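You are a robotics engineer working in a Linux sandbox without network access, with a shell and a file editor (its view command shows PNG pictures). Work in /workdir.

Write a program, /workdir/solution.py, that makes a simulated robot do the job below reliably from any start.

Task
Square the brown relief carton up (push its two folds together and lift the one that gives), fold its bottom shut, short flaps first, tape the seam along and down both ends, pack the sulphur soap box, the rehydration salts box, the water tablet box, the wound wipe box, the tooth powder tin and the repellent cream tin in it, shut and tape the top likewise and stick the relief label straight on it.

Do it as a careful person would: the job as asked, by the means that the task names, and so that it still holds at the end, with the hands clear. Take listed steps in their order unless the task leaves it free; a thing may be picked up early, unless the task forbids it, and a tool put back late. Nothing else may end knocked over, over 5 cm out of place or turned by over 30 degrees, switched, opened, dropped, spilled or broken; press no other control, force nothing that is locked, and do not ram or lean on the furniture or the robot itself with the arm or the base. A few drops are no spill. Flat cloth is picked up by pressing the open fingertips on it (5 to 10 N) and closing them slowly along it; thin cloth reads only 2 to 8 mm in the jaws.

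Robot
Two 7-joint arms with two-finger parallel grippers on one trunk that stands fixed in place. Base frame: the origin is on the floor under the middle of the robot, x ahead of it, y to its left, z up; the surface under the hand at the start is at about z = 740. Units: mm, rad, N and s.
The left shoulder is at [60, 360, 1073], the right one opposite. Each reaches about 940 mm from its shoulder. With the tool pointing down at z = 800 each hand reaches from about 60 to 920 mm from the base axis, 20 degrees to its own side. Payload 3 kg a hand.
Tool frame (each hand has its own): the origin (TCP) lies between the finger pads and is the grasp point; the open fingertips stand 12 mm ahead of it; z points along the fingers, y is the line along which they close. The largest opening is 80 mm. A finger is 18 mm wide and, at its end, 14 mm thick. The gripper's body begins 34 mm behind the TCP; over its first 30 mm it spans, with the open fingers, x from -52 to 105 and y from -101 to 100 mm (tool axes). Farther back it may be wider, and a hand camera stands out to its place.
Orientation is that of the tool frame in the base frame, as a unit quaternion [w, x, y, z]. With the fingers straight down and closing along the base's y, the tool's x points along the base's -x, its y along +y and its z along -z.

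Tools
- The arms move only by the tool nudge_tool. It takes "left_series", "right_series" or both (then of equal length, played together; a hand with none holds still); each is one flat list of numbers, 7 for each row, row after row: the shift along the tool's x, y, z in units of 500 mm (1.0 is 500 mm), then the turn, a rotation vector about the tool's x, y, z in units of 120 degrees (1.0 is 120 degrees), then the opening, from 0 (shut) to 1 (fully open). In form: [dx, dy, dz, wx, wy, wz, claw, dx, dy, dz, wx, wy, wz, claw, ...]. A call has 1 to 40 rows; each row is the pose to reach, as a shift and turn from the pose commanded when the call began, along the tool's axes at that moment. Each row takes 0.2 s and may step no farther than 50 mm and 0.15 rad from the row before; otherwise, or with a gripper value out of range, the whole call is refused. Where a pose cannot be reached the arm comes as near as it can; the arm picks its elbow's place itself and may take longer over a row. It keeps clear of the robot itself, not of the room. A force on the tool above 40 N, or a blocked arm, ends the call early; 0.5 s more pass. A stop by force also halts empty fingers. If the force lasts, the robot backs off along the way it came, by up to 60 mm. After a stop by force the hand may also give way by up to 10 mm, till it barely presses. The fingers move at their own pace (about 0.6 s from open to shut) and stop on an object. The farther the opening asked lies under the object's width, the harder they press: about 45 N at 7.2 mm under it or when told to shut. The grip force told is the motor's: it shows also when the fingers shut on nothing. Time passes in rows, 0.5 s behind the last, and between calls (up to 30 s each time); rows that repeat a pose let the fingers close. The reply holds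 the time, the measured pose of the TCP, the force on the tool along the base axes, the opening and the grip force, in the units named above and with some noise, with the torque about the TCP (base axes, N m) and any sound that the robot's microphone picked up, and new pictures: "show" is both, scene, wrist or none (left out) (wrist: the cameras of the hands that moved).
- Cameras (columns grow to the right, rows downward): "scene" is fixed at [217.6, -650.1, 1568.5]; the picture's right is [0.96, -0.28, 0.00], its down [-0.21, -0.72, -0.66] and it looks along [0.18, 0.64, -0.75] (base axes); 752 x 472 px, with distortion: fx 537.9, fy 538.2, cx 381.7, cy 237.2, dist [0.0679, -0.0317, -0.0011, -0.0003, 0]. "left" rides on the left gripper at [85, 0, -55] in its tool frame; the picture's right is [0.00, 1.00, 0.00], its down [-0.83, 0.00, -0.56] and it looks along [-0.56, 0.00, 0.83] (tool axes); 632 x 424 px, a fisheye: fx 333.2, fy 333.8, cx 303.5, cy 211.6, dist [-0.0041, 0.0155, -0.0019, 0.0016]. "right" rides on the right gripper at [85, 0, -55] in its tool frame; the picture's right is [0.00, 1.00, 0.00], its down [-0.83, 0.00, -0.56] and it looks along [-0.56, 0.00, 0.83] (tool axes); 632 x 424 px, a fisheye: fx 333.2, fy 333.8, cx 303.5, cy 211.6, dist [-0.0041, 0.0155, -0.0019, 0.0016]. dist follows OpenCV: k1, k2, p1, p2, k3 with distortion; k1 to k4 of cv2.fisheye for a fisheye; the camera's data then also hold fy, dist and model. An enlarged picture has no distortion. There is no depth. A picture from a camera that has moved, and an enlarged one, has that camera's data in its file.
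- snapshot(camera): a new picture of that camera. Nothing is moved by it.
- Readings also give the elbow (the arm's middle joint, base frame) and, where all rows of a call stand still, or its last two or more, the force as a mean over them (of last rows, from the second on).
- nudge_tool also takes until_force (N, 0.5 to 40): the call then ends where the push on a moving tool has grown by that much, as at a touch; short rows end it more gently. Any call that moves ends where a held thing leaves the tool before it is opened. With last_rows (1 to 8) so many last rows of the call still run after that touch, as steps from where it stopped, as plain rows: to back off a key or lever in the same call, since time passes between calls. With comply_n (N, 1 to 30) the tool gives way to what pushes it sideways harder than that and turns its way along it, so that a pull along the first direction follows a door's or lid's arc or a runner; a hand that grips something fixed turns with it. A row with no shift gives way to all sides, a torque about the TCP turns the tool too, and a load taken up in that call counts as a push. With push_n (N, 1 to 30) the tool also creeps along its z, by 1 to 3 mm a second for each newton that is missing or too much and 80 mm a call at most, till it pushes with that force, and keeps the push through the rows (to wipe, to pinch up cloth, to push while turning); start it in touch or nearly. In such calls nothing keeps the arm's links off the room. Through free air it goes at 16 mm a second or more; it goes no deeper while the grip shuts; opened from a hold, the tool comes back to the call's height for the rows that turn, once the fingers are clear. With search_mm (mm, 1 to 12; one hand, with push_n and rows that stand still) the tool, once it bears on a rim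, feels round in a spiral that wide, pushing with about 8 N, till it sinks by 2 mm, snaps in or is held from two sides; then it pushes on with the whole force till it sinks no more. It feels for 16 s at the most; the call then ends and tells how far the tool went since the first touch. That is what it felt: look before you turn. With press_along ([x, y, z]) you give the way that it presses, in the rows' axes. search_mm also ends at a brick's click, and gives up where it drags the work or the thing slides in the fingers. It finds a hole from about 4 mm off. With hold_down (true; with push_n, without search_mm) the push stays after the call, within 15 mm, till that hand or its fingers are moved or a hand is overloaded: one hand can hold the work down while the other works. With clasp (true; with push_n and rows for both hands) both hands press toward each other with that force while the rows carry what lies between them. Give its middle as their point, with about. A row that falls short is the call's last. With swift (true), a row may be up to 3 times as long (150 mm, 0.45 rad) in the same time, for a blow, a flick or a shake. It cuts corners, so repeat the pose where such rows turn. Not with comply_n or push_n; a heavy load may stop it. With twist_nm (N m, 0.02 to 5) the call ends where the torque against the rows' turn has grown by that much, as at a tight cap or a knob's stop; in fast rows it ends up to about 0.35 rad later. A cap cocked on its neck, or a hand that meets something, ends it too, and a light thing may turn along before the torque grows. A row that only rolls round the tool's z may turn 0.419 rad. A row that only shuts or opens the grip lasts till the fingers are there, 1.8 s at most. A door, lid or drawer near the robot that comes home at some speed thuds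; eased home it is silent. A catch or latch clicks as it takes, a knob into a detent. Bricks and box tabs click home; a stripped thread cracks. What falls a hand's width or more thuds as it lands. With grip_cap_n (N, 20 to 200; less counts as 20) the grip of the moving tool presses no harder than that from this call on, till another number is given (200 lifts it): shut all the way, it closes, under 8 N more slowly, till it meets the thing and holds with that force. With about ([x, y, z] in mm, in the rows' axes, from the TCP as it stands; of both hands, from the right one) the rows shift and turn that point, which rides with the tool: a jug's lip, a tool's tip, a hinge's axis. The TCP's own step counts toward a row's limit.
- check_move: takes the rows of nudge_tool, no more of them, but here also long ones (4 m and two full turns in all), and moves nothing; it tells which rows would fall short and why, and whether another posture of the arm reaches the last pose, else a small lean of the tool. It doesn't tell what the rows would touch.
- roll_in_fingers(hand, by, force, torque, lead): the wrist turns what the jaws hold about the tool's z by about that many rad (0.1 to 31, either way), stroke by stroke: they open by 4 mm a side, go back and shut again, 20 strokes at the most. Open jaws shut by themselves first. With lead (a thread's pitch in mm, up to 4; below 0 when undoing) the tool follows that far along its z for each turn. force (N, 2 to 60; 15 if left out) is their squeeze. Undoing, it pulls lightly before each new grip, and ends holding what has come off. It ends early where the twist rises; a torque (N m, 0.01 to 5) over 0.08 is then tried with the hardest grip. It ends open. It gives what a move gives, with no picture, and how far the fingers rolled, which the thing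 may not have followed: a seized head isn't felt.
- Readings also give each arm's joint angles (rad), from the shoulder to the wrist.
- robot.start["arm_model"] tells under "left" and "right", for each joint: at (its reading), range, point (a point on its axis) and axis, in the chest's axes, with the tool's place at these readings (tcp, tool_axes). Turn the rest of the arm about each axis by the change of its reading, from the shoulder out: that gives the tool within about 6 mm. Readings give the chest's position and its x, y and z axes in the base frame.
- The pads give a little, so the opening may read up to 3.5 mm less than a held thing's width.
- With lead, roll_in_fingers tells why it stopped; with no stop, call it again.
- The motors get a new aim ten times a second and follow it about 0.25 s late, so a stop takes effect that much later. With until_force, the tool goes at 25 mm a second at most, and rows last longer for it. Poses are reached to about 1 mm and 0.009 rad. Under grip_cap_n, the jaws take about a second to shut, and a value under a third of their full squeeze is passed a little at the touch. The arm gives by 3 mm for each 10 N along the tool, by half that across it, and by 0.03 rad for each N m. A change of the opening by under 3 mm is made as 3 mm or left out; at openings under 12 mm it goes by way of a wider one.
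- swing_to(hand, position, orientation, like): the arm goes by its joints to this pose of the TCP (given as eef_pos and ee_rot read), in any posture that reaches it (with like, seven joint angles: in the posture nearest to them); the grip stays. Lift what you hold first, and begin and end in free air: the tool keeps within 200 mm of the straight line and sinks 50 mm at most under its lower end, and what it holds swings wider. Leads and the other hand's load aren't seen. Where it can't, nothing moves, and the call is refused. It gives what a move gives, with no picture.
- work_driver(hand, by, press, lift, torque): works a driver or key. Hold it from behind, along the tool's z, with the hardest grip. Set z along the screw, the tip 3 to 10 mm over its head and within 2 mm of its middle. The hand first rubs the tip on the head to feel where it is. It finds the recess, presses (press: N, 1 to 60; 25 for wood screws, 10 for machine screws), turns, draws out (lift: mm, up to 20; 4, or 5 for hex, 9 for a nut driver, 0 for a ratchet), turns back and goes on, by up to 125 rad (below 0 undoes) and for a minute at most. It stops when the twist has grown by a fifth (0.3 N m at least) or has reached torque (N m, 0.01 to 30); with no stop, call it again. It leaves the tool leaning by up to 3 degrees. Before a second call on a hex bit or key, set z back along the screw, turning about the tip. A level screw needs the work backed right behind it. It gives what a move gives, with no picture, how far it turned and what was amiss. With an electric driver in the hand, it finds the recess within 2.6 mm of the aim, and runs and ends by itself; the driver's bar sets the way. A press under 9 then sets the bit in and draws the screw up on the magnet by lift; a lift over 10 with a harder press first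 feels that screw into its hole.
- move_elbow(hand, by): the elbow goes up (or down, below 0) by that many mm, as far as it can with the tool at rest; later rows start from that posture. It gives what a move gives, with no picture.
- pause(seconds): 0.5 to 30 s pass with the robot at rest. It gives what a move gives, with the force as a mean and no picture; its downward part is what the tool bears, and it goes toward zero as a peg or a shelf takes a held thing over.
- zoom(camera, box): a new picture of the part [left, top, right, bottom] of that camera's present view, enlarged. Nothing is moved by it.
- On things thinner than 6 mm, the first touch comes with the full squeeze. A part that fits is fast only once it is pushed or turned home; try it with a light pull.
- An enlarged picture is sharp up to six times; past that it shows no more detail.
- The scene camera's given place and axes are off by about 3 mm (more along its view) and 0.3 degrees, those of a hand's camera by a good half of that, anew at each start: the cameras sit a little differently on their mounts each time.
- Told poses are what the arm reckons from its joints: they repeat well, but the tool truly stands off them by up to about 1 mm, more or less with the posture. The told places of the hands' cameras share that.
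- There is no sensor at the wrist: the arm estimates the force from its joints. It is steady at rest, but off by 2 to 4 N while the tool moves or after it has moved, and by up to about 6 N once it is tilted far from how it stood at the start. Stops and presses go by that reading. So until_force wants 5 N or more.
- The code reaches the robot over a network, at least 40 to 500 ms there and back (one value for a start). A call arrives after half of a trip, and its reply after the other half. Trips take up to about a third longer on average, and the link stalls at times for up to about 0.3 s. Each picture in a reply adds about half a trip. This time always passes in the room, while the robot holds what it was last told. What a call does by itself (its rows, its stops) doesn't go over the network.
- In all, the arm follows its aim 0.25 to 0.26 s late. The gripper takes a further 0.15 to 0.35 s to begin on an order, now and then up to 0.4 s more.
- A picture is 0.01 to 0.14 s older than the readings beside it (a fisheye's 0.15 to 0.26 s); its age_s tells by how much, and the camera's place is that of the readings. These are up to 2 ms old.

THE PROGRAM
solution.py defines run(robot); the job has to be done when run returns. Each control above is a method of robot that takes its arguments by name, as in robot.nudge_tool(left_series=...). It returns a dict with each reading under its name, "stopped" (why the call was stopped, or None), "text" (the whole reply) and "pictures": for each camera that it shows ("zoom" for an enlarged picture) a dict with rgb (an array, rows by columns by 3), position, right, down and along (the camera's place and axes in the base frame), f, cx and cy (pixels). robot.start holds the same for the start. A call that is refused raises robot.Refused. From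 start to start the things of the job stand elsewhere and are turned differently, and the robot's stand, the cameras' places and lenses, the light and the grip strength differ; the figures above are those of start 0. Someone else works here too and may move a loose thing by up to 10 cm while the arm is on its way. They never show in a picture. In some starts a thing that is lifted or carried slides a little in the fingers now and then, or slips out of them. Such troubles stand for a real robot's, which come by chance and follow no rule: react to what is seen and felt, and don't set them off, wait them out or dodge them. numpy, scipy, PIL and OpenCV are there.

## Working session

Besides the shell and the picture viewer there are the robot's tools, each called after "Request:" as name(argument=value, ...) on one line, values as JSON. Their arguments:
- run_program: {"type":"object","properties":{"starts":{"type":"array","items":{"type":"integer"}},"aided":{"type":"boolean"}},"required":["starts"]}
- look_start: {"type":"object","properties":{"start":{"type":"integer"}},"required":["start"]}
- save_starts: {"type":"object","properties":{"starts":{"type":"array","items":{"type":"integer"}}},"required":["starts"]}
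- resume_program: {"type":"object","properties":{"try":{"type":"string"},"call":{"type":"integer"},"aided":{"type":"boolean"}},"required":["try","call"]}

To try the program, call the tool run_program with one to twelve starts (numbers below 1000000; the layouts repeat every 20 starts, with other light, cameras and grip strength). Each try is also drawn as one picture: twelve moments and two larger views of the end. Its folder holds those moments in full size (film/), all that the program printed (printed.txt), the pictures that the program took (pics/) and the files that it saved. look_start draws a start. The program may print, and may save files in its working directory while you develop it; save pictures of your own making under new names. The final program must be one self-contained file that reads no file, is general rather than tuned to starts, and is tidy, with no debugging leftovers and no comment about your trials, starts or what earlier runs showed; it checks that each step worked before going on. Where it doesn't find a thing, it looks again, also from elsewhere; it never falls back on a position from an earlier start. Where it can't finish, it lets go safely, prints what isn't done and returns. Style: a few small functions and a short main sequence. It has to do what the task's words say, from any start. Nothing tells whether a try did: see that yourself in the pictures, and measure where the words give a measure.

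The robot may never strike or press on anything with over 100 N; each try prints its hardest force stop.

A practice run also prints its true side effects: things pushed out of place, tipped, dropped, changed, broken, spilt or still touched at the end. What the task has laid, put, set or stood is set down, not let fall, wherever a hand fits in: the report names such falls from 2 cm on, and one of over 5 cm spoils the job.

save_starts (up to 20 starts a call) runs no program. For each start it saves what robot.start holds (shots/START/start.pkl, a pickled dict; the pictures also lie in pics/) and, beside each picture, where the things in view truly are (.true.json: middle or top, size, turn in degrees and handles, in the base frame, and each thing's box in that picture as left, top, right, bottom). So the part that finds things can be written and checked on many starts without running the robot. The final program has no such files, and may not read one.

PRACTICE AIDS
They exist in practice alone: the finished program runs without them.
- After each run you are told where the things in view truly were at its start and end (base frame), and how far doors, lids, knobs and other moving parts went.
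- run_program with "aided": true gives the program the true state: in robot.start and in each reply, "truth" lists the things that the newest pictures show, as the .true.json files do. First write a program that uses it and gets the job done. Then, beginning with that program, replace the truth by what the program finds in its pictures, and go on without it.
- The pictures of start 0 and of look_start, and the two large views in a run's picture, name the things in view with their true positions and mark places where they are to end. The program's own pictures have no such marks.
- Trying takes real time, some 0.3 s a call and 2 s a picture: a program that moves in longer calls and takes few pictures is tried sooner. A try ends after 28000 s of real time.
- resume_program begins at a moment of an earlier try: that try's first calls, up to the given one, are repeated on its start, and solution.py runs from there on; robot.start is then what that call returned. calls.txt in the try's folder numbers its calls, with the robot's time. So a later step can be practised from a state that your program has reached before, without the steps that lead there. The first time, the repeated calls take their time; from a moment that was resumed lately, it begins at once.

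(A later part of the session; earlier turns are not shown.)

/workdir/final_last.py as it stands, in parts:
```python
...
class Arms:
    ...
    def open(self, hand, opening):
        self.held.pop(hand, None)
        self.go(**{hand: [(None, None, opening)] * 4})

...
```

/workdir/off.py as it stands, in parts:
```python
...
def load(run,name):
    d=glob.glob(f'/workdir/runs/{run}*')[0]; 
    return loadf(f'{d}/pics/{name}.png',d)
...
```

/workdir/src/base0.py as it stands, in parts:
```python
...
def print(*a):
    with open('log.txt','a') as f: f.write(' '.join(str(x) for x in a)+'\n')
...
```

Request:
run_program(starts=[1024,1025,1026,1027,1028,1029,1030,1031,1032,1033,1034,1035])

```text
start 1024: the program ran to its end; ended at 1096 s after 421 calls; force stops 0; side effects: none; picture: runs/179_start1024/film.png
truly, at the start (base frame, mm): brown relief carton middle [419.0, -103.0, 742.0], turned -78.0 degrees; sulphur soap box middle [507.0, 180.0, 754.0], turned 135.0 degrees; brown relief carton inside top [380.0, -111.0, 838.0], turned -78.0 degrees; rehydration salts box middle [381.0, 215.0, 756.0], turned 175.0 degrees; water tablet box middle [542.0, 299.0, 752.0], turned 54.0 degrees; wound wipe box middle [458.0, 77.0, 755.0], turned 129.0 degrees; tooth powder tin middle [673.0, 246.0, 757.0], turned -121.0 degrees; repellent cream tin middle [759.0, 245.0, 754.0], turned -87.0 degrees; relief label middle [639.0, 121.0, 815.0], turned -83.0 degrees; brown relief carton left top flap middle [504.0, -70.0, 749.0], turned to 0.0 degrees (shut 90.0, open 0.0); brown relief carton front top flap middle [510.0, -84.0, 742.0], turned to 0.0 degrees (shut 90.0, open 0.0); brown relief carton back top flap middle [549.0, -270.0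, 752.0], turned to 0.0 degrees (shut 90.0, open 0.0); brown relief carton left wall middle [416.0, -89.0, 749.0], turned to 2.0 degrees (shut 90.0, open 0.0); label feeder middle [667.0, 125.0, 777.0], turned -83.0 degrees; brown relief carton right top flap middle [548.0, -286.0, 745.0], turned to -0.0 degrees (shut 90.0, open 0.0); brown relief carton back wall middle [457.0, -289.0, 752.0], turned to 178.0 degrees (shut 90.0, open 0.0)
truly, at the end (base frame, mm): brown relief carton middle [523.0, -111.0, 787.0], turned -22.0 degrees; relief label middle [509.0, -158.0, 835.0], turned -112.0 degrees; brown relief carton back top flap middle [468.0, -246.0, 833.0], turned to 89.9 degrees (shut 90.0, open 0.0); brown relief carton left top flap middle [427.0, -177.0, 829.0], turned to 89.9 degrees (shut 90.0, open 0.0); brown relief carton front top flap middle [505.0, -156.0, 833.0], turned to 90.1 degrees (shut 90.0, open 0.0)
truly, parts that move: brown relief carton left top flap turns from 90 (shut) to 0 (open) degrees: 0 at the start, 0 to 99.5 on the way, 89.9 at the end; brown relief carton front top flap turns from 90 (shut) to 0 (open) degrees: 0 at the start, -98.9 to 90.7 on the way, 90.1 at the end; brown relief carton back top flap turns from 90 (shut) to 0 (open) degrees: 0 at the start, -99 to 90.2 on the way, 89.9 at the end; brown relief carton left wall turns from 90 (shut) to 0 (open) degrees: 2 at the start, 2 to 135 on the way, 90.2 at the end; brown relief carton right top flap turns from 90 (shut) to 0 (open) degrees: -0 at the start, -0 to 99.5 on the way, 89.9 at the end; brown relief carton back wall turns from 90 (shut) to 0 (open) degrees: 178 at the start, 45 to 178 on the way, 89.9 at the end; brown relief carton back bottom flap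 turns from 90 (shut) to 0 (open) degrees: 0 at the start, 0 to 90.3 on the way, 90 at the end; brown relief carton right bottom flap turns from 90 (shut) to 0 (open) degrees: -0 at the start, -0 to 144.2 on the way, 89.8 at the end

start 1025: the program ran to its end; ended at 1496 s after 527 calls; force stops 0; side effects: none; picture: runs/179_start1025/film.png
truly, at the start (base frame, mm): sulphur soap box middle [443.0, 136.0, 754.0], turned -124.0 degrees; brown relief carton inside top [575.0, -33.0, 838.0], turned -125.0 degrees; rehydration salts box middle [575.0, 217.0, 756.0], turned 3.0 degrees; water tablet box middle [455.0, 316.0, 752.0], turned -93.0 degrees; wound wipe box middle [586.0, 325.0, 755.0], turned 127.0 degrees; tooth powder tin middle [568.0, 133.0, 757.0], turned -81.0 degrees; repellent cream tin middle [714.0, 349.0, 754.0], turned 38.0 degrees; relief label middle [682.0, 170.0, 815.0], turned -87.0 degrees; brown relief carton left bottom flap middle [542.0, 8.0, 749.0], turned to 0.0 degrees (shut 90.0, open 0.0); brown relief carton front bottom flap middle [530.0, -2.0, 742.0], turned to 0.0 degrees (shut 90.0, open 0.0); brown relief carton back bottom flap middle [422.0, -158.0, 752.0], turned to 0.0 degrees (shut 90.0, open 0.0); brown relief carton left wall middle [616.0, -43.0, 749.0], turned to 2.0 degrees (shut 90.0, open 0.0); brown relief carton right bottom flap middle [417.0, -173.0, 745.0], turned to -0.0 degrees (shut 90.0, open 0.0); brown relief carton back wall middle [500.0, -211.0, 752.0], turned to 178.0 degrees (shut 90.0, open 0.0); brown relief carton right wall middle [491.0, -224.0, 745.0], turned to 2.0 degrees (shut 90.0, open 0.0); brown relief carton left top flap middle [690.0, -94.0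, 749.0], turned to 0.0 degrees (shut 90.0, open 0.0)
truly, at the end (base frame, mm): brown relief carton middle [547.0, -81.0, 787.0], turned -24.0 degrees; relief label middle [531.0, -129.0, 835.0], turned -114.0 degrees; brown relief carton back top flap middle [486.0, -213.0, 833.0], turned to 89.9 degrees (shut 90.0, open 0.0); brown relief carton left top flap middle [448.0, -144.0, 829.0], turned to 89.9 degrees (shut 90.0, open 0.0); brown relief carton front top flap middle [528.0, -125.0, 833.0], turned to 90.1 degrees (shut 90.0, open 0.0); brown relief carton right top flap middle [566.0, -194.0, 829.0], turned to 89.9 degrees (shut 90.0, open 0.0)
truly, parts that move: brown relief carton left bottom flap turns from 90 (shut) to 0 (open) degrees: 0 at the start, 0 to 146.7 on the way, 89.8 at the end; brown relief carton front bottom flap turns from 90 (shut) to 0 (open) degrees: 0 at the start, -0.2 to 90.3 on the way, 90 at the end; brown relief carton back bottom flap turns from 90 (shut) to 0 (open) degrees: 0 at the start, 0 to 90.2 on the way, 90 at the end; brown relief carton left wall turns from 90 (shut) to 0 (open) degrees: 2 at the start, 2 to 135 on the way, 90.7 at the end; brown relief carton right bottom flap turns from 90 (shut) to 0 (open) degrees: -0 at the start, -0 to 146.1 on the way, 89.8 at the end; brown relief carton back wall turns from 90 (shut) to 0 (open) degrees: 178 at the start, 45 to 178 on the way, 89.3 at the end; brown relief carton right wall turns from 90 (shut) to 0 (open) degrees: 2 at the start, 2 to 135 on the way, 90.7 at the end; brown relief carton left top flap turns from 90 (shut) to 0 (open) degrees: 0 at the start, 0 to 102 on the way, 89.9 at the end
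Trying again: the carton did not stay square
Trying again: the opened carton does not lie as it should
Trying again: the opened carton does not lie as it should
Trying again: the opened carton does not lie as it should

start 1026: the program ran to its end; ended at 1012 s after 416 calls; force stops 0; side effects: none; picture: runs/179_start1026/film.png
truly, at the start (base frame, mm): brown relief carton middle [471.0, -220.0, 742.0], turned -70.0 degrees; sulphur soap box middle [389.0, 59.0, 754.0], turned 168.0 degrees; brown relief carton inside top [434.0, -234.0, 838.0], turned -70.0 degrees; rehydration salts box middle [509.0, 73.0, 756.0], turned 154.0 degrees; water tablet box middle [388.0, 179.0, 752.0], turned -61.0 degrees; wound wipe box middle [517.0, -34.0, 755.0], turned 74.0 degrees; tooth powder tin middle [718.0, 177.0, 757.0], turned 107.0 degrees; repellent cream tin middle [639.0, 122.0, 754.0], turned -61.0 degrees; relief label middle [639.0, 7.0, 815.0], turned -103.0 degrees; label feeder middle [666.0, 1.0, 777.0], turned -103.0 degrees; brown relief carton left wall middle [466.0, -206.0, 749.0], turned to 2.0 degrees (shut 90.0, open 0.0); brown relief carton left top flap middle [551.0, -176.0, 749.0], turned to 0.0 degrees (shut 90.0, open 0.0); brown relief carton front top flap middle [559.0, -189.0, 742.0], turned to 0.0 degrees (shut 90.0, open 0.0); brown relief carton left bottom flap middle [381.0, -237.0, 749.0], turned to 0.0 degrees (shut 90.0, open 0.0); brown relief carton back wall middle [535.0, -399.0, 752.0], turned to 178.0 degrees (shut 90.0, open 0.0); brown relief carton front bottom flap middle [383.0, -252.0, 742.0], turned to 0.0 degrees (shut 90.0, open 0.0)
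truly, at the end (base frame, mm): brown relief carton middle [487.0, -175.0, 787.0], turned -23.0 degrees; relief label middle [467.0, -224.0, 835.0], turned -113.0 degrees; brown relief carton back top flap middle [430.0, -309.0, 833.0], turned to 90.0 degrees (shut 90.0, open 0.0); brown relief carton left top flap middle [390.0, -240.0, 829.0], turned to 89.9 degrees (shut 90.0, open 0.0); brown relief carton front top flap middle [468.0, -219.0, 833.0], turned to 90.1 degrees (shut 90.0, open 0.0); brown relief carton right top flap middle [508.0, -289.0, 829.0], turned to 89.9 degrees (shut 90.0, open 0.0)
truly, parts that move: brown relief carton left wall turns from 90 (shut) to 0 (open) degrees: 2 at the start, 2 to 134.2 on the way, 90.2 at the end; brown relief carton left top flap turns from 90 (shut) to 0 (open) degrees: 0 at the start, 0 to 102.3 on the way, 89.9 at the end; brown relief carton front top flap turns from 90 (shut) to 0 (open) degrees: 0 at the start, -99.1 to 90.8 on the way, 90.1 at the end; brown relief carton left bottom flap turns from 90 (shut) to 0 (open) degrees: 0 at the start, 0 to 146.4 on the way, 89.8 at the end; brown relief carton back wall turns from 90 (shut) to 0 (open) degrees: 178 at the start, 45.8 to 178 on the way, 89.8 at the end; brown relief carton front bottom flap turns from 90 (shut) to 0 (open) degrees: 0 at the start, -0.3 to 90.3 on the way, 90 at the end; brown relief carton back bottom flap turns from 90 (shut) to 0 (open) degrees: 0 at the start, 0 to 90.3 on the way, 90 at the end; brown relief carton right bottom flap turns from 90 (shut) to 0 (open) degrees: -0 at the start, -0 to 146 on the way, 89.8 at the end

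start 1027: the program ran to its end; ended at 991 s after 406 calls; force stops 0; side effects: none; picture: runs/179_start1027/film.png
truly, at the start (base frame, mm): brown relief carton middle [403.0, -85.0, 742.0], turned -90.0 degrees; sulphur soap box middle [428.0, 329.0, 754.0], turned 153.0 degrees; brown relief carton inside top [363.0, -85.0, 838.0], turned -90.0 degrees; rehydration salts box middle [383.0, 220.0, 756.0], turned -88.0 degrees; water tablet box middle [270.0, 140.0, 752.0], turned -107.0 degrees; wound wipe box middle [401.0, 85.0, 755.0], turned -57.0 degrees; tooth powder tin middle [337.0, 305.0, 757.0], turned 45.0 degrees; repellent cream tin middle [646.0, 223.0, 754.0], turned 97.0 degrees; relief label middle [516.0, 116.0, 815.0], turned -90.0 degrees; carton leaflet middle [757.0, -180.0, 873.0], turned -90.0 degrees; brown relief carton back top flap middle [497.0, -275.0, 752.0], turned to 0.0 degrees (shut 90.0, open 0.0); brown relief carton left top flap middle [493.0, -70.0, 749.0], turned to 0.0 degrees (shut 90.0, open 0.0); brown relief carton front top flap middle [497.0, -85.0, 742.0], turned to 0.0 degrees (shut 90.0, open 0.0); label feeder middle [544.0, 116.0, 777.0], turned -90.0 degrees; brown relief carton right top flap middle [493.0, -290.0, 745.0], turned to -0.0 degrees (shut 90.0, open 0.0); brown relief carton left wall middle [403.0, -70.0, 749.0], turned to 2.0 degrees (shut 90.0, open 0.0)
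truly, at the end (base frame, mm): brown relief carton middle [523.0, -170.0, 787.0], turned -25.0 degrees; relief label middle [501.0, -217.0, 835.0], turned -115.0 degrees; brown relief carton left top flap middle [422.0, -232.0, 829.0], turned to 89.9 degrees (shut 90.0, open 0.0); brown relief carton back top flap middle [458.0, -301.0, 833.0], turned to 90.0 degrees (shut 90.0, open 0.0); brown relief carton front top flap middle [503.0, -214.0, 833.0], turned to 90.1 degrees (shut 90.0, open 0.0); brown relief carton right top flap middle [539.0, -283.0, 829.0], turned to 89.9 degrees (shut 90.0, open 0.0)
truly, parts that move: brown relief carton back top flap turns from 90 (shut) to 0 (open) degrees: 0 at the start, -98.2 to 90.3 on the way, 90 at the end; brown relief carton left top flap turns from 90 (shut) to 0 (open) degrees: 0 at the start, 0 to 99.7 on the way, 89.9 at the end; brown relief carton front top flap turns from 90 (shut) to 0 (open) degrees: 0 at the start, -99.9 to 90.6 on the way, 90.1 at the end; brown relief carton right top flap turns from 90 (shut) to 0 (open) degrees: -0 at the start, -0 to 100.1 on the way, 89.9 at the end; brown relief carton left wall turns from 90 (shut) to 0 (open) degrees: 2 at the start, 2 to 135 on the way, 91.1 at the end; brown relief carton back wall turns from 90 (shut) to 0 (open) degrees: 178 at the start, 45 to 178 on the way, 88.9 at the end; brown relief carton right wall turns from 90 (shut) to 0 (open) degrees: 2 at the start, 2 to 135 on the way, 91.1 at the end; brown relief carton back bottom flap turns from 90 (shut) to 0 (open) degrees: 0 at the start, 0 to 90.2 on the way, 90 at the end

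start 1028: the program ran to its end; ended at 1062 s after 409 calls; force stops 0; side effects: none; picture: runs/179_start1028/film.png
truly, at the start (base frame, mm): brown relief carton middle [403.0, -235.0, 742.0], turned -90.0 degrees; sulphur soap box middle [279.0, -74.0, 754.0], turned 87.0 degrees; brown relief carton inside top [363.0, -235.0, 838.0], turned -90.0 degrees; rehydration salts box middle [400.0, 62.0, 756.0], turned -102.0 degrees; water tablet box middle [271.0, 114.0, 752.0], turned 140.0 degrees; wound wipe box middle [604.0, 161.0, 755.0], turned -171.0 degrees; tooth powder tin middle [418.0, 173.0, 757.0], turned -168.0 degrees; repellent cream tin middle [504.0, 170.0, 754.0], turned 111.0 degrees; relief label middle [516.0, -34.0, 815.0], turned -90.0 degrees; brown relief carton back top flap middle [497.0, -425.0, 752.0], turned to 0.0 degrees (shut 90.0, open 0.0); brown relief carton back wall middle [403.0, -425.0, 752.0], turned to 178.0 degrees (shut 90.0, open 0.0); brown relief carton front top flap middle [497.0, -235.0, 742.0], turned to 0.0 degrees (shut 90.0, open 0.0); brown relief carton left top flap middle [493.0, -220.0, 749.0], turned to 0.0 degrees (shut 90.0, open 0.0); brown relief carton left wall middle [403.0, -220.0, 749.0], turned to 2.0 degrees (shut 90.0, open 0.0); brown relief carton back bottom flap middle [309.0, -425.0, 752.0], turned to 0.0 degrees (shut 90.0, open 0.0); brown relief carton left bottom flap middle [313.0, -220.0, 749.0], turned to 0.0 degrees (shut 90.0, open 0.0)
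truly, at the end (base frame, mm): brown relief carton middle [479.0, -202.0, 787.0], turned -23.0 degrees; relief label middle [466.0, -252.0, 835.0], turned -114.0 degrees; brown relief carton back top flap middle [419.0, -334.0, 833.0], turned to 89.9 degrees (shut 90.0, open 0.0); brown relief carton left top flap middle [381.0, -266.0, 829.0], turned to 89.9 degrees (shut 90.0, open 0.0); brown relief carton front top flap middle [460.0, -246.0, 833.0], turned to 90.2 degrees (shut 90.0, open 0.0); brown relief carton right top flap middle [498.0, -314.0, 829.0], turned to 89.9 degrees (shut 90.0, open 0.0)
truly, parts that move: brown relief carton back top flap turns from 90 (shut) to 0 (open) degrees: 0 at the start, -98.9 to 90.3 on the way, 89.9 at the end; brown relief carton back wall turns from 90 (shut) to 0 (open) degrees: 178 at the start, 45 to 178 on the way, 89.1 at the end; brown relief carton front top flap turns from 90 (shut) to 0 (open) degrees: 0 at the start, -99.6 to 90.7 on the way, 90.2 at the end; brown relief carton left top flap turns from 90 (shut) to 0 (open) degrees: 0 at the start, 0 to 104 on the way, 89.9 at the end; brown relief carton left wall turns from 90 (shut) to 0 (open) degrees: 2 at the start, 2 to 135 on the way, 90.9 at the end; brown relief carton back bottom flap turns from 90 (shut) to 0 (open) degrees: 0 at the start, 0 to 90.3 on the way, 90 at the end; brown relief carton left bottom flap turns from 90 (shut) to 0 (open) degrees: 0 at the start, 0 to 147 on the way, 89.8 at the end; brown relief carton right bottom flap turns from 90 (shut) to 0 (open) degrees: -0 at the start, -0 to 146.1 on the way, 89.8 at the end

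start 1029: the program ran to its end; ended at 1197 s after 446 calls; force stops 0; side effects: none; picture: runs/179_start1029/film.png
truly, at the start (base frame, mm): brown relief carton middle [503.0, -135.0, 742.0], turned -90.0 degrees; sulphur soap box middle [462.0, 265.0, 754.0], turned 143.0 degrees; brown relief carton inside top [463.0, -135.0, 838.0], turned -90.0 degrees; rehydration salts box middle [531.0, 170.0, 756.0], turned 7.0 degrees; water tablet box middle [424.0, 130.0, 752.0], turned -120.0 degrees; wound wipe box middle [452.0, 12.0, 755.0], turned 3.0 degrees; tooth powder tin middle [566.0, 250.0, 757.0], turned 28.0 degrees; repellent cream tin middle [664.0, 230.0, 754.0], turned -23.0 degrees; relief label middle [616.0, 66.0, 815.0], turned -90.0 degrees; brown relief carton left wall middle [503.0, -120.0, 749.0], turned to 2.0 degrees (shut 90.0, open 0.0); label feeder middle [644.0, 66.0, 777.0], turned -90.0 degrees; brown relief carton left top flap middle [593.0, -120.0, 749.0], turned to 0.0 degrees (shut 90.0, open 0.0); brown relief carton front top flap middle [597.0, -135.0, 742.0], turned to 0.0 degrees (shut 90.0, open 0.0); brown relief carton back wall middle [503.0, -325.0, 752.0], turned to 178.0 degrees (shut 90.0, open 0.0); brown relief carton back top flap middle [597.0, -325.0, 752.0], turned to 0.0 degrees (shut 90.0, open 0.0); brown relief carton left bottom flap middle [413.0, -120.0, 749.0], turned to 0.0 degrees (shut 90.0, open 0.0)
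truly, at the end (base frame, mm): brown relief carton middle [509.0, -139.0, 787.0], turned -23.0 degrees; relief label middle [495.0, -189.0, 835.0], turned -113.0 degrees; brown relief carton back top flap middle [451.0, -272.0, 833.0], turned to 89.8 degrees (shut 90.0, open 0.0); brown relief carton left top flap middle [412.0, -204.0, 829.0], turned to 89.9 degrees (shut 90.0, open 0.0); brown relief carton front top flap middle [491.0, -183.0, 833.0], turned to 90.1 degrees (shut 90.0, open 0.0); brown relief carton right top flap middle [530.0, -252.0, 829.0], turned to 89.9 degrees (shut 90.0, open 0.0)
truly, parts that move: brown relief carton left wall turns from 90 (shut) to 0 (open) degrees: 2 at the start, 2 to 135 on the way, 90.8 at the end; brown relief carton left top flap turns from 90 (shut) to 0 (open) degrees: 0 at the start, 0 to 101.6 on the way, 89.9 at the end; brown relief carton front top flap turns from 90 (shut) to 0 (open) degrees: 0 at the start, -99.1 to 90.7 on the way, 90.1 at the end; brown relief carton back wall turns from 90 (shut) to 0 (open) degrees: 178 at the start, 45 to 178 on the way, 89.2 at the end; brown relief carton back top flap turns from 90 (shut) to 0 (open) degrees: 0 at the start, -98.4 to 90.2 on the way, 89.8 at the end; brown relief carton left bottom flap turns from 90 (shut) to 0 (open) degrees: 0 at the start, 0 to 146.6 on the way, 89.8 at the end; brown relief carton back bottom flap turns from 90 (shut) to 0 (open) degrees: 0 at the start, 0 to 90.3 on the way, 90 at the end; brown relief carton right bottom flap turns from 90 (shut) to 0 (open) degrees: -0 at the start, -0 to 146.3 on the way, 89.8 at the end

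start 1030: the program ran to its end; ended at 984 s after 403 calls; force stops 0; side effects: none; picture: runs/179_start1030/film.png
truly, at the start (base frame, mm): brown relief carton middle [463.0, -234.0, 742.0], turned -61.0 degrees; sulphur soap box middle [334.0, -41.0, 754.0], turned 179.0 degrees; brown relief carton inside top [428.0, -253.0, 838.0], turned -61.0 degrees; rehydration salts box middle [566.0, 240.0, 756.0], turned 114.0 degrees; water tablet box middle [351.0, 184.0, 752.0], turned 132.0 degrees; wound wipe box middle [458.0, 172.0, 755.0], turned -92.0 degrees; tooth powder tin middle [400.0, 43.0, 757.0], turned -89.0 degrees; repellent cream tin middle [672.0, 155.0, 754.0], turned 103.0 degrees; relief label middle [586.0, 12.0, 815.0], turned -82.0 degrees; label feeder middle [613.0, 16.0, 777.0], turned -82.0 degrees; brown relief carton left bottom flap middle [377.0, -264.0, 749.0], turned to 0.0 degrees (shut 90.0, open 0.0); brown relief carton front bottom flap middle [381.0, -279.0, 742.0], turned to 0.0 degrees (shut 90.0, open 0.0); brown relief carton left wall middle [455.0, -220.0, 749.0], turned to 2.0 degrees (shut 90.0, open 0.0); brown relief carton back bottom flap middle [473.0, -445.0, 752.0], turned to 0.0 degrees (shut 90.0, open 0.0); brown relief carton back wall middle [555.0, -399.0, 752.0], turned to 178.0 degrees (shut 90.0, open 0.0); brown relief carton right bottom flap middle [484.0, -456.0, 745.0], turned to -0.0 degrees (shut 90.0, open 0.0)
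truly, at the end (base frame, mm): brown relief carton middle [494.0, -157.0, 787.0], turned -23.0 degrees; relief label middle [477.0, -207.0, 835.0], turned -113.0 degrees; brown relief carton back top flap middle [437.0, -291.0, 833.0], turned to 90.0 degrees (shut 90.0, open 0.0); brown relief carton left top flap middle [397.0, -222.0, 829.0], turned to 89.9 degrees (shut 90.0, open 0.0); brown relief carton front top flap middle [476.0, -202.0, 833.0], turned to 90.2 degrees (shut 90.0, open 0.0); brown relief carton right top flap middle [515.0, -271.0, 829.0], turned to 89.9 degrees (shut 90.0, open 0.0)
truly, parts that move: brown relief carton left bottom flap turns from 90 (shut) to 0 (open) degrees: 0 at the start, 0 to 146.8 on the way, 89.8 at the end; brown relief carton front bottom flap turns from 90 (shut) to 0 (open) degrees: 0 at the start, -0.2 to 90.3 on the way, 90 at the end; brown relief carton left wall turns from 90 (shut) to 0 (open) degrees: 2 at the start, 2 to 135 on the way, 90.4 at the end; brown relief carton back bottom flap turns from 90 (shut) to 0 (open) degrees: 0 at the start, 0 to 90.3 on the way, 90 at the end; brown relief carton back wall turns from 90 (shut) to 0 (open) degrees: 178 at the start, 45 to 178 on the way, 89.6 at the end; brown relief carton right bottom flap turns from 90 (shut) to 0 (open) degrees: -0 at the start, -0 to 146.3 on the way, 89.8 at the end; brown relief carton back top flap turns from 90 (shut) to 0 (open) degrees: 0 at the start, -98.7 to 90.3 on the way, 90 at the end; brown relief carton left top flap turns from 90 (shut) to 0 (open) degrees: 0 at the start, 0 to 102.6 on the way, 89.9 at the end

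start 1031: the program ran to its end; ended at 1144 s after 425 calls; force stops 0; side effects: none; picture: runs/179_start1031/film.png
truly, at the start (base frame, mm): brown relief carton middle [376.0, -173.0, 742.0], turned -92.0 degrees; sulphur soap box middle [291.0, 48.0, 754.0], turned -173.0 degrees; brown relief carton inside top [336.0, -172.0, 838.0], turned -92.0 degrees; rehydration salts box middle [373.0, 207.0, 756.0], turned 99.0 degrees; water tablet box middle [249.0, 248.0, 752.0], turned 87.0 degrees; wound wipe box middle [373.0, 17.0, 755.0], turned 89.0 degrees; tooth powder tin middle [618.0, 247.0, 757.0], turned 124.0 degrees; repellent cream tin middle [496.0, 250.0, 754.0], turned 163.0 degrees; relief label middle [516.0, 66.0, 815.0], turned -90.0 degrees; carton leaflet middle [757.0, -230.0, 873.0], turned -90.0 degrees; label feeder middle [544.0, 66.0, 777.0], turned -90.0 degrees; brown relief carton left top flap middle [466.0, -160.0, 749.0], turned to 0.0 degrees (shut 90.0, open 0.0); brown relief carton front top flap middle [470.0, -176.0, 742.0], turned to 0.0 degrees (shut 90.0, open 0.0); brown relief carton back top flap middle [464.0, -365.0, 752.0], turned to 0.0 degrees (shut 90.0, open 0.0); brown relief carton right top flap middle [460.0, -381.0, 745.0], turned to -0.0 degrees (shut 90.0, open 0.0); brown relief carton left wall middle [376.0, -158.0, 749.0], turned to 2.0 degrees (shut 90.0, open 0.0)
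truly, at the end (base frame, mm): brown relief carton middle [502.0, -164.0, 787.0], turned -24.0 degrees; relief label middle [484.0, -213.0, 835.0], turned -114.0 degrees; brown relief carton back top flap middle [443.0, -296.0, 833.0], turned to 89.9 degrees (shut 90.0, open 0.0); brown relief carton left top flap middle [404.0, -227.0, 829.0], turned to 89.9 degrees (shut 90.0, open 0.0); brown relief carton front top flap middle [483.0, -208.0, 833.0], turned to 90.1 degrees (shut 90.0, open 0.0); brown relief carton right top flap middle [521.0, -277.0, 829.0], turned to 89.9 degrees (shut 90.0, open 0.0)
truly, parts that move: brown relief carton left top flap turns from 90 (shut) to 0 (open) degrees: 0 at the start, 0 to 98.6 on the way, 89.9 at the end; brown relief carton front top flap turns from 90 (shut) to 0 (open) degrees: 0 at the start, -99.4 to 90.6 on the way, 90.1 at the end; brown relief carton back top flap turns from 90 (shut) to 0 (open) degrees: 0 at the start, -99.7 to 90.2 on the way, 89.9 at the end; brown relief carton right top flap turns from 90 (shut) to 0 (open) degrees: -0 at the start, -0 to 97.9 on the way, 89.9 at the end; brown relief carton left wall turns from 90 (shut) to 0 (open) degrees: 2 at the start, 2 to 134.8 on the way, 90.5 at the end; brown relief carton back wall turns from 90 (shut) to 0 (open) degrees: 178 at the start, 45.2 to 178 on the way, 89.5 at the end; brown relief carton right wall turns from 90 (shut) to 0 (open) degrees: 2 at the start, 2 to 134.8 on the way, 90.5 at the end; brown relief carton back bottom flap turns from 90 (shut) to 0 (open) degrees: 0 at the start, 0 to 90.2 on the way, 90 at the end

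start 1032: the program ran to its end; ended at 1054 s after 433 calls; force stops 0; side effects: none; picture: runs/179_start1032/film.png
truly, at the start (base frame, mm): brown relief carton middle [436.0, -162.0, 742.0], turned -105.0 degrees; sulphur soap box middle [505.0, 200.0, 754.0], turned 8.0 degrees; brown relief carton inside top [398.0, -152.0, 838.0], turned -105.0 degrees; rehydration salts box middle [337.0, 177.0, 756.0], turned -81.0 degrees; water tablet box middle [254.0, 208.0, 752.0], turned 110.0 degrees; wound wipe box middle [309.0, 56.0, 755.0], turned -45.0 degrees; tooth powder tin middle [648.0, 189.0, 757.0], turned -63.0 degrees; repellent cream tin middle [421.0, 210.0, 754.0], turned -178.0 degrees; relief label middle [508.0, 59.0, 815.0], turned -88.0 degrees; carton leaflet middle [772.0, -321.0, 873.0], turned -101.0 degrees; brown relief carton left top flap middle [527.0, -170.0, 749.0], turned to 0.0 degrees (shut 90.0, open 0.0); brown relief carton front top flap middle [527.0, -186.0, 742.0], turned to 0.0 degrees (shut 90.0, open 0.0); label feeder middle [536.0, 60.0, 777.0], turned -88.0 degrees; brown relief carton left wall middle [440.0, -147.0, 749.0], turned to 2.0 degrees (shut 90.0, open 0.0); brown relief carton back top flap middle [478.0, -369.0, 752.0], turned to 0.0 degrees (shut 90.0, open 0.0); brown relief carton right top flap middle [471.0, -383.0, 745.0], turned to -0.0 degrees (shut 90.0, open 0.0)
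truly, at the end (base frame, mm): brown relief carton middle [476.0, -156.0, 787.0], turned -24.0 degrees; relief label middle [461.0, -204.0, 835.0], turned -114.0 degrees; brown relief carton left top flap middle [379.0, -219.0, 829.0], turned to 89.9 degrees (shut 90.0, open 0.0); brown relief carton back top flap middle [418.0, -290.0, 833.0], turned to 90.0 degrees (shut 90.0, open 0.0); brown relief carton front top flap middle [456.0, -200.0, 833.0], turned to 90.2 degrees (shut 90.0, open 0.0); brown relief carton right top flap middle [495.0, -271.0, 829.0], turned to 89.9 degrees (shut 90.0, open 0.0)
truly, parts that move: brown relief carton left top flap turns from 90 (shut) to 0 (open) degrees: 0 at the start, 0 to 100.7 on the way, 89.9 at the end; brown relief carton front top flap turns from 90 (shut) to 0 (open) degrees: 0 at the start, -99.9 to 90.7 on the way, 90.2 at the end; brown relief carton left wall turns from 90 (shut) to 0 (open) degrees: 2 at the start, 2 to 134.1 on the way, 89.5 at the end; brown relief carton back top flap turns from 90 (shut) to 0 (open) degrees: 0 at the start, -98.9 to 90.3 on the way, 90 at the end; brown relief carton right top flap turns from 90 (shut) to 0 (open) degrees: -0 at the start, -0 to 101.9 on the way, 89.9 at the end; brown relief carton back wall turns from 90 (shut) to 0 (open) degrees: 178 at the start, 45.9 to 178 on the way, 90.5 at the end; brown relief carton right wall turns from 90 (shut) to 0 (open) degrees: 2 at the start, 2 to 134.1 on the way, 89.5 at the end; brown relief carton back bottom flap turns from 90 (shut) to 0 (open) degrees: 0 at the start, 0 to 90.3 on the way, 90 at the end

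start 1033: the program ran to its end; ended at 1246 s after 492 calls; force stops 0; side effects: none; picture: runs/179_start1033/film.png
truly, at the start (base frame, mm): brown relief carton middle [499.0, -118.0, 742.0], turned -80.0 degrees; sulphur soap box middle [387.0, 60.0, 754.0], turned -27.0 degrees; brown relief carton inside top [460.0, -125.0, 838.0], turned -80.0 degrees; rehydration salts box middle [722.0, 308.0, 756.0], turned 33.0 degrees; water tablet box middle [386.0, 143.0, 752.0], turned -10.0 degrees; wound wipe box middle [536.0, 74.0, 755.0], turned -112.0 degrees; tooth powder tin middle [534.0, 289.0, 757.0], turned 113.0 degrees; repellent cream tin middle [521.0, 176.0, 754.0], turned 162.0 degrees; relief label middle [628.0, 98.0, 815.0], turned -81.0 degrees; brown relief carton back top flap middle [624.0, -289.0, 752.0], turned to 0.0 degrees (shut 90.0, open 0.0); brown relief carton back wall middle [531.0, -305.0, 752.0], turned to 178.0 degrees (shut 90.0, open 0.0); brown relief carton right top flap middle [622.0, -305.0, 745.0], turned to -0.0 degrees (shut 90.0, open 0.0); brown relief carton right wall middle [534.0, -320.0, 745.0], turned to 2.0 degrees (shut 90.0, open 0.0); label feeder middle [656.0, 103.0, 777.0], turned -81.0 degrees; carton leaflet middle [842.0, -279.0, 873.0], turned -87.0 degrees; brown relief carton back bottom flap middle [439.0, -321.0, 752.0], turned to 0.0 degrees (shut 90.0, open 0.0)
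truly, at the end (base frame, mm): brown relief carton middle [515.0, -166.0, 787.0], turned -24.0 degrees; relief label middle [499.0, -213.0, 835.0], turned -115.0 degrees; brown relief carton left top flap middle [416.0, -228.0, 829.0], turned to 89.9 degrees (shut 90.0, open 0.0); brown relief carton back top flap middle [453.0, -298.0, 833.0], turned to 89.9 degrees (shut 90.0, open 0.0); brown relief carton front top flap middle [495.0, -210.0, 833.0], turned to 90.2 degrees (shut 90.0, open 0.0); brown relief carton right top flap middle [533.0, -279.0, 829.0], turned to 89.9 degrees (shut 90.0, open 0.0)
truly, parts that move: brown relief carton back top flap turns from 90 (shut) to 0 (open) degrees: 0 at the start, -98.9 to 90.3 on the way, 89.9 at the end; brown relief carton back wall turns from 90 (shut) to 0 (open) degrees: 178 at the start, 45 to 178 on the way, 89.5 at the end; brown relief carton right top flap turns from 90 (shut) to 0 (open) degrees: -0 at the start, -0 to 100.1 on the way, 89.9 at the end; brown relief carton right wall turns from 90 (shut) to 0 (open) degrees: 2 at the start, 2 to 135 on the way, 90.5 at the end; brown relief carton back bottom flap turns from 90 (shut) to 0 (open) degrees: 0 at the start, 0 to 90.3 on the way, 90 at the end; brown relief carton right bottom flap turns from 90 (shut) to 0 (open) degrees: -0 at the start, -0 to 146.5 on the way, 89.8 at the end; brown relief carton left wall turns from 90 (shut) to 0 (open) degrees: 2 at the start, 2 to 135 on the way, 90.5 at the end; brown relief carton left bottom flap turns from 90 (shut) to 0 (open) degrees: 0 at the start, 0 to 146.3 on the way, 89.8 at the end

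start 1034: the program ran to its end; ended at 1225 s after 471 calls; force stops 0; side effects: none; picture: runs/179_start1034/film.png
truly, at the start (base frame, mm): brown relief carton middle [543.0, -70.0, 742.0], turned -82.0 degrees; sulphur soap box middle [427.0, 424.0, 754.0], turned 177.0 degrees; brown relief carton inside top [504.0, -76.0, 838.0], turned -82.0 degrees; rehydration salts box middle [501.0, 317.0, 756.0], turned -134.0 degrees; water tablet box middle [416.0, 283.0, 752.0], turned -94.0 degrees; wound wipe box middle [517.0, 197.0, 755.0], turned -154.0 degrees; tooth powder tin middle [652.0, 412.0, 757.0], turned -103.0 degrees; repellent cream tin middle [611.0, 332.0, 754.0], turned 160.0 degrees; relief label middle [634.0, 172.0, 815.0], turned -75.0 degrees; brown relief carton back top flap middle [663.0, -245.0, 752.0], turned to 0.0 degrees (shut 90.0, open 0.0); brown relief carton left top flap middle [630.0, -42.0, 749.0], turned to 0.0 degrees (shut 90.0, open 0.0); brown relief carton front top flap middle [636.0, -57.0, 742.0], turned to 0.0 degrees (shut 90.0, open 0.0); brown relief carton back wall middle [570.0, -258.0, 752.0], turned to 178.0 degrees (shut 90.0, open 0.0); brown relief carton left wall middle [541.0, -55.0, 749.0], turned to 2.0 degrees (shut 90.0, open 0.0); carton leaflet middle [914.0, -96.0, 873.0], turned -90.0 degrees; label feeder middle [661.0, 179.0, 777.0], turned -75.0 degrees
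truly, at the end (base frame, mm): brown relief carton middle [561.0, -73.0, 787.0], turned -23.0 degrees; relief label middle [546.0, -121.0, 835.0], turned -113.0 degrees; brown relief carton back top flap middle [504.0, -206.0, 833.0], turned to 89.9 degrees (shut 90.0, open 0.0); brown relief carton left top flap middle [464.0, -137.0, 829.0], turned to 89.9 degrees (shut 90.0, open 0.0); brown relief carton front top flap middle [542.0, -117.0, 833.0], turned to 90.1 degrees (shut 90.0, open 0.0); brown relief carton right top flap middle [582.0, -186.0, 829.0], turned to 89.9 degrees (shut 90.0, open 0.0)
truly, parts that move: brown relief carton back top flap turns from 90 (shut) to 0 (open) degrees: 0 at the start, -98.4 to 90.3 on the way, 89.9 at the end; brown relief carton left top flap turns from 90 (shut) to 0 (open) degrees: 0 at the start, 0 to 103.5 on the way, 89.9 at the end; brown relief carton front top flap turns from 90 (shut) to 0 (open) degrees: 0 at the start, -99.4 to 90.7 on the way, 90.1 at the end; brown relief carton back wall turns from 90 (shut) to 0 (open) degrees: 178 at the start, 45.3 to 178 on the way, 89.8 at the end; brown relief carton left wall turns from 90 (shut) to 0 (open) degrees: 2 at the start, 2 to 134.7 on the way, 90.2 at the end; brown relief carton back bottom flap turns from 90 (shut) to 0 (open) degrees: 0 at the start, 0 to 90.2 on the way, 90 at the end; brown relief carton left bottom flap turns from 90 (shut) to 0 (open) degrees: 0 at the start, 0 to 146.3 on the way, 89.8 at the end; brown relief carton front bottom flap turns from 90 (shut) to 0 (open) degrees: 0 at the start, -0.4 to 90.3 on the way, 90 at the end
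Trying again: the tape does not lie as it should

start 1035: the program ran to its end; ended at 1125 s after 451 calls; force stops 0; side effects: none; picture: runs/179_start1035/film.png
truly, at the start (base frame, mm): brown relief carton middle [530.0, -264.0, 742.0], turned -79.0 degrees; sulphur soap box middle [396.0, -104.0, 754.0], turned -109.0 degrees; brown relief carton inside top [491.0, -271.0, 838.0], turned -79.0 degrees; rehydration salts box middle [766.0, 114.0, 756.0], turned 64.0 degrees; water tablet box middle [514.0, 139.0, 752.0], turned -55.0 degrees; wound wipe box middle [490.0, -61.0, 755.0], turned -99.0 degrees; tooth powder tin middle [489.0, 224.0, 757.0], turned -6.0 degrees; repellent cream tin middle [605.0, 232.0, 754.0], turned 2.0 degrees; relief label middle [626.0, -37.0, 815.0], turned -90.0 degrees; brown relief carton left bottom flap middle [439.0, -265.0, 749.0], turned to 0.0 degrees (shut 90.0, open 0.0); brown relief carton front bottom flap middle [438.0, -281.0, 742.0], turned to 0.0 degrees (shut 90.0, open 0.0); brown relief carton left wall middle [527.0, -249.0, 749.0], turned to 2.0 degrees (shut 90.0, open 0.0); brown relief carton left top flap middle [615.0, -232.0, 749.0], turned to 0.0 degrees (shut 90.0, open 0.0); brown relief carton front top flap middle [622.0, -246.0, 742.0], turned to 0.0 degrees (shut 90.0, open 0.0); brown relief carton back bottom flap middle [473.0, -468.0, 752.0], turned to 0.0 degrees (shut 90.0, open 0.0); label feeder middle [654.0, -36.0, 777.0], turned -90.0 degrees
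truly, at the end (base frame, mm): brown relief carton middle [483.0, -174.0, 787.0], turned -23.0 degrees; relief label middle [466.0, -222.0, 835.0], turned -113.0 degrees; brown relief carton back top flap middle [424.0, -307.0, 833.0], turned to 89.9 degrees (shut 90.0, open 0.0); brown relief carton left top flap middle [385.0, -239.0, 829.0], turned to 89.9 degrees (shut 90.0, open 0.0); brown relief carton front top flap middle [465.0, -219.0, 833.0], turned to 90.2 degrees (shut 90.0, open 0.0); brown relief carton right top flap middle [503.0, -287.0, 829.0], turned to 89.9 degrees (shut 90.0, open 0.0)
truly, parts that move: brown relief carton left bottom flap turns from 90 (shut) to 0 (open) degrees: 0 at the start, 0 to 146.6 on the way, 89.8 at the end; brown relief carton front bottom flap turns from 90 (shut) to 0 (open) degrees: 0 at the start, -0.1 to 90.3 on the way, 90 at the end; brown relief carton left wall turns from 90 (shut) to 0 (open) degrees: 2 at the start, 2 to 134.1 on the way, 90.8 at the end; brown relief carton left top flap turns from 90 (shut) to 0 (open) degrees: 0 at the start, 0 to 101.7 on the way, 89.9 at the end; brown relief carton front top flap turns from 90 (shut) to 0 (open) degrees: 0 at the start, -99.7 to 90.6 on the way, 90.2 at the end; brown relief carton back bottom flap turns from 90 (shut) to 0 (open) degrees: 0 at the start, 0 to 90.2 on the way, 90 at the end; brown relief carton back wall turns from 90 (shut) to 0 (open) degrees: 178 at the start, 45.9 to 178 on the way, 89.2 at the end; brown relief carton back top flap turns from 90 (shut) to 0 (open) degrees: 0 at the start, -99 to 90.2 on the way, 89.9 at the end
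```

```bash
cd /workdir; cp solution.py final_179.py; F=""; for s in $(seq 1024 1035); do F="$F $(ls runs/179_start$s/pics/*_left.png | tail -1) $(ls runs/179_start$s/pics/*_right.png | tail -1)"; done; python3 - $F <<'E'
import sys,cv2,numpy as np
ims=[]
for f in sys.argv[1:]:
    im=cv2.imread(f)[20:260,180:440]; im=np.uint8(np.clip(im*(115/np.median(im.max(2))),0,255)); cv2.putText(im,f.split('/')[1][-4:],(3,14),0,.5,(0,255,255),1); ims.append(im)
cv2.imwrite('v/m.png',np.vstack([np.hstack(ims[i:i+6]) for i in range(0,24,6)]))
E
cat p/e_tape.py | sed -n '/def tape_seen/,$p'; cat p/d_carton.py | sed -n '/def square_up/,/^def stand/p'
```

```text
def tape_seen(pics, box, top):
    """The share of the far end, the seam and the near end on which the tape's redder colour shows."""
    def taped(pic, points):
        lines = [points + y * Y for y in (-48, -45, -42, -9, -6, -3, 6, 9, 12, 45, 48, 51)]
        hue, saturation, _ = sample(pic, box.points(lines))
        red = (saturation * (1 - wrap(hue) / 60)).reshape(4, 3, -1).mean(1)
        return np.minimum(red[1], red[2]) > (red[0] + red[3]) / 2 + 0.04

    tail = [vec(0, 0, top - z) for z in range(10, 40, 3)]
    seam = np.array([(x, 0, top) for x in range(-100, 101, 5)])
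    return (taped(pics[0], tail + LONG * X).mean(), (taped(pics[0], seam) | taped(pics[1], seam)).mean(),
            taped(pics[1], tail - LONG * X).mean())


def tape_shut(arms, bench):
    """Tapes the seam on top and lays the gun down, after the second seam where it lay at first."""
    top, gun_to = bench.crease + 3, bench.park if bench.crease == UPTURNED else bench.gun_home
    flatten(arms, bench.box, top)
    pics = [arms.look_from(right=pose)[0]
            for pose in (camera_pose(bench.box(0, 0, top), 130, 0, 340), view_pose(bench.box, "right"))]
    find_box(arms, bench, (90, 90, 90, 90), pics=pics)
    use_gun(arms, bench, gun_to, run_tape)
    ends = {h: camera_pose(bench.box(s * 90, 0, top - 33), bench.box.yaw - 50 - s * 88, 42, 400) for h, s in HANDS}
    pics = look_round(arms, ends)
    find_box(arms, bench, (80, 90, 80, 90), pics=pics)
    check(min(tape_seen(pics, bench.box, top)) > 0.8, "the tape does not lie as it should")


def park_gun(arms, bench):
    move_gun(arms, bench, bench.park)


def return_gun(arms, bench):
    move_gun(arms, bench, bench.gun_home)
def square_up(arms, bench):
    """Pushes the two folds together and on past square, so that the carton stays open."""
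    flat = drag_flat(arms, bench, bench.opening)
    arms.both([at_folds(flat, 133, -323, z) for z in (220, 40)])
    arms.both([at_folds(flat, 133, -323, 16)], step=10)
    arms.both([lifting(flat, 2)], step=3)
    arms.both([lifting(flat, angle) for angle in range(4, 31, 2)])
    if squeeze(arms, flat) > 14:
        arms.both([lifting(flat, angle) for angle in range(28, 1, -2)] + [at_folds(flat, 133, -323, 16)])
        raise Trouble("the fold did not give")
    arms.both([squeezing(flat, angle) for angle in range(35, 124, 4)])
    arms.wait(30)
    arms.both([squeezing(flat, angle) for angle in range(118, 85, -4)])
    arms.go(left=arms.shifted("left", vec(0, 60, 60)), right=arms.shifted("right", vec(0, -40, 60)))
    tube, corner = find_tube(arms, flat)
    if corner < 71:
        press_flat(arms, tube, corner)
        raise Trouble("the carton did not stay square")


def clasp(box, half, z, roll=0, steep=False):
    """The right fingertips lie flat on one wall and turn it; a left fingertip is its pivot."""
    pitch, side, drop = (35, 25, 5) if steep else (12, 30, 0)
    R = rot(Z, -side) @ rot(X, pitch - 90) @ down(90)
    lean = np.interp(z, (140, 195), (20, 0)) * (roll == -180)
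    return {"left": box.tips(vec(0, half, z - drop) - R @ vec(9, -54, 0), R, 80),
            "right": box.tips((0, -half - 9 * sin(lean), z), rot(X, -lean) @ rot(Y, roll) @ rot(X, 90) @ down(-90), 60)}


def tumble(arms, box, to, half, heights, angle):
    """Lifts the carton between both hands and turns its near side up by the angle."""
    above = clasp(box, half + 70, 350, -angle)
    arms.swing("left", above["left"], [.5, .3, .3, 2.2, 2.3, .6, .4])
    arms.swing("right", above["right"], [.5, .4, -.7, 1.9, .9, 2, .4 - np.radians(angle)])
    arms.both([above, clasp(box, half + 30, heights[0], -angle)])
    arms.both([clasp(box, half - 6, heights[0], -angle)], step=5)
    check(squeeze(arms, box) > 6, "the carton is not between the hands")
    low = heights[1] < 120
    arms.both([clasp(b, half - 6, 195, -angle * part) for b, part in ((box, 1), (to, 0.75), (to, 0.5), (to, 0))]
              + [clasp(to, half - 6, max(120, heights[1] + 10), 0, steep) for steep in (False, low)], step=15)
    arms.both([clasp(to, half - 6, heights[1] - 2, 0, low)], step=5)
    arms.both([clasp(to, half + 20, heights[1], 0, low)], step=8)
    arms.both([clasp(to, half + 70, 350, 0, low)], slack=80)
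    arms.swing("right", view_pose(to, "right"), [.3, -.5, -.4, 2.2, 0, 1.5, -1.6])
    arms.swing("left", view_pose(to, "left"), [.8, -.5, .1, 2.2, 0, 1.2, 0])


def stand_bottom_up(arms, bench):
```

View /workdir/v/m.png

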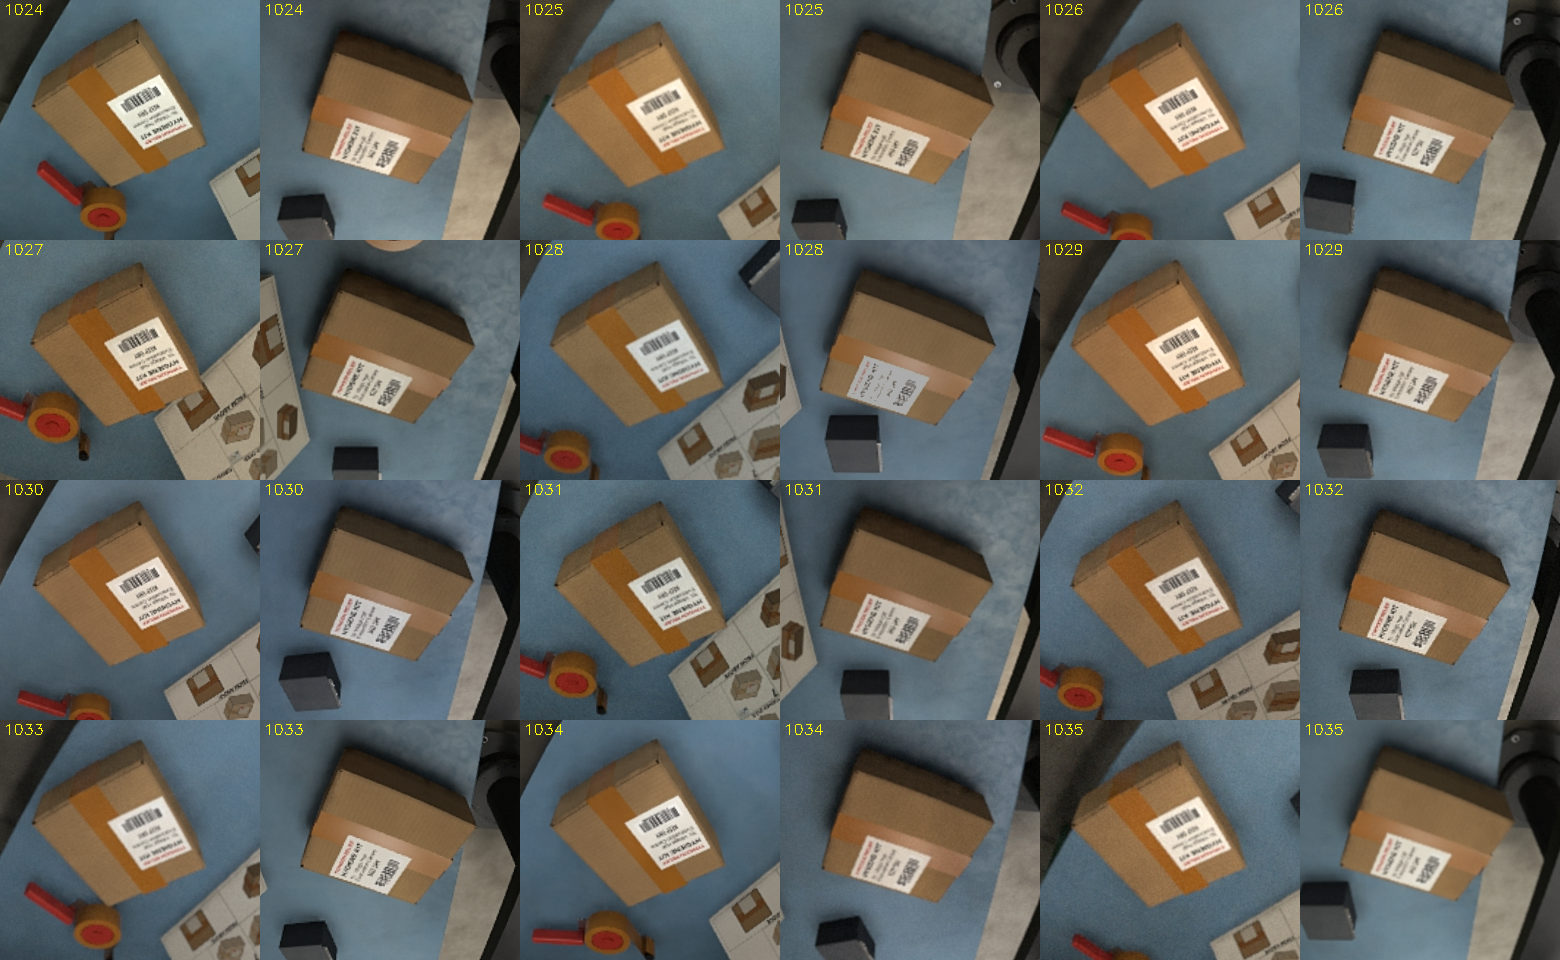

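```bash
cd /workdir; cat > chk.py <<'E'
import sys,glob,json,cv2,numpy as np
run=sys.argv[1]
rows=[]
for d in sorted(glob.glob(f'runs/{run}_start*')):
    js={f[:-5]:json.load(open(f)) for f in sorted(glob.glob(d+'/pics/*_[lr]*t.json'))}
    def tilt(j): return np.degrees(np.arccos(-j['along'][2]))
    def ends(z): return [k for k,j in js.items() if k.endswith('left') and k[:-4]+'right' in js and abs(j['position'][2]-z)<12 and abs(js[k[:-4]+'right']['position'][2]-z)<12]
    b,t=ends(1194),ends(1101)
    print(d,[k.split('/')[-1][:3] for k in b],[k.split('/')[-1][:3] for k in t])
    ims=[]
    for k in (b[-1][:-4]+'left',b[-1][:-4]+'right',t[-1][:-4]+'left',t[-1][:-4]+'right'):
        im=cv2.imread(k+'.png')[60:250,205:400]; im=np.uint8(np.clip(im*(120/np.median(im[50:150,50:150].max(2))),0,255)); ims.append(im)
    im=np.hstack(ims); cv2.putText(im,d[-4:],(3,14),0,.5,(0,255,255),1); rows.append(im)
cv2.imwrite('v/m.png',np.vstack([np.hstack(rows[i:i+2]) for i in range(0,len(rows),2)]))
E
python3 chk.py 179; sed -n '/^def pack/,$p' p/f_pack.py
```

```text
runs/179_start1024 ['175'] ['423']
runs/179_start1025 ['307'] ['537']
runs/179_start1026 ['175'] ['422']
runs/179_start1027 ['175'] ['407']
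runs/179_start1028 ['184'] ['412']
runs/179_start1029 ['235'] ['455']
runs/179_start1030 ['197'] ['406']
runs/179_start1031 ['202'] ['431']
runs/179_start1032 ['175'] ['436']
runs/179_start1033 ['176'] ['498']
runs/179_start1034 ['164', '238'] ['456']
runs/179_start1035 ['209'] ['457']
def pack(arms, bench):
    for _ in range(24):
        if not bench.goods:
            return find_box(arms, bench, SPLAYED)
        obstacles = open_carton(bench.box)
        name = next_good(bench, obstacles)
        hand, grasp, plain = grab(arms, bench, name, obstacles)
        try:
            if plain:
                stow(arms, bench, name, hand)
            else:
                set_aside(arms, bench, name, hand, grasp, obstacles)
        except Slipped:
            recover(arms, bench, name, hand)
            find_box(arms, bench, SPLAYED)
        if room(bench.goods[name][0].o[None], [(bench.box, (2 * LONG, 2 * WIDE, RIM))]) < 0:
            bench.packed.append(bench.goods.pop(name))
    raise Trouble("the goods could not all be packed")
```

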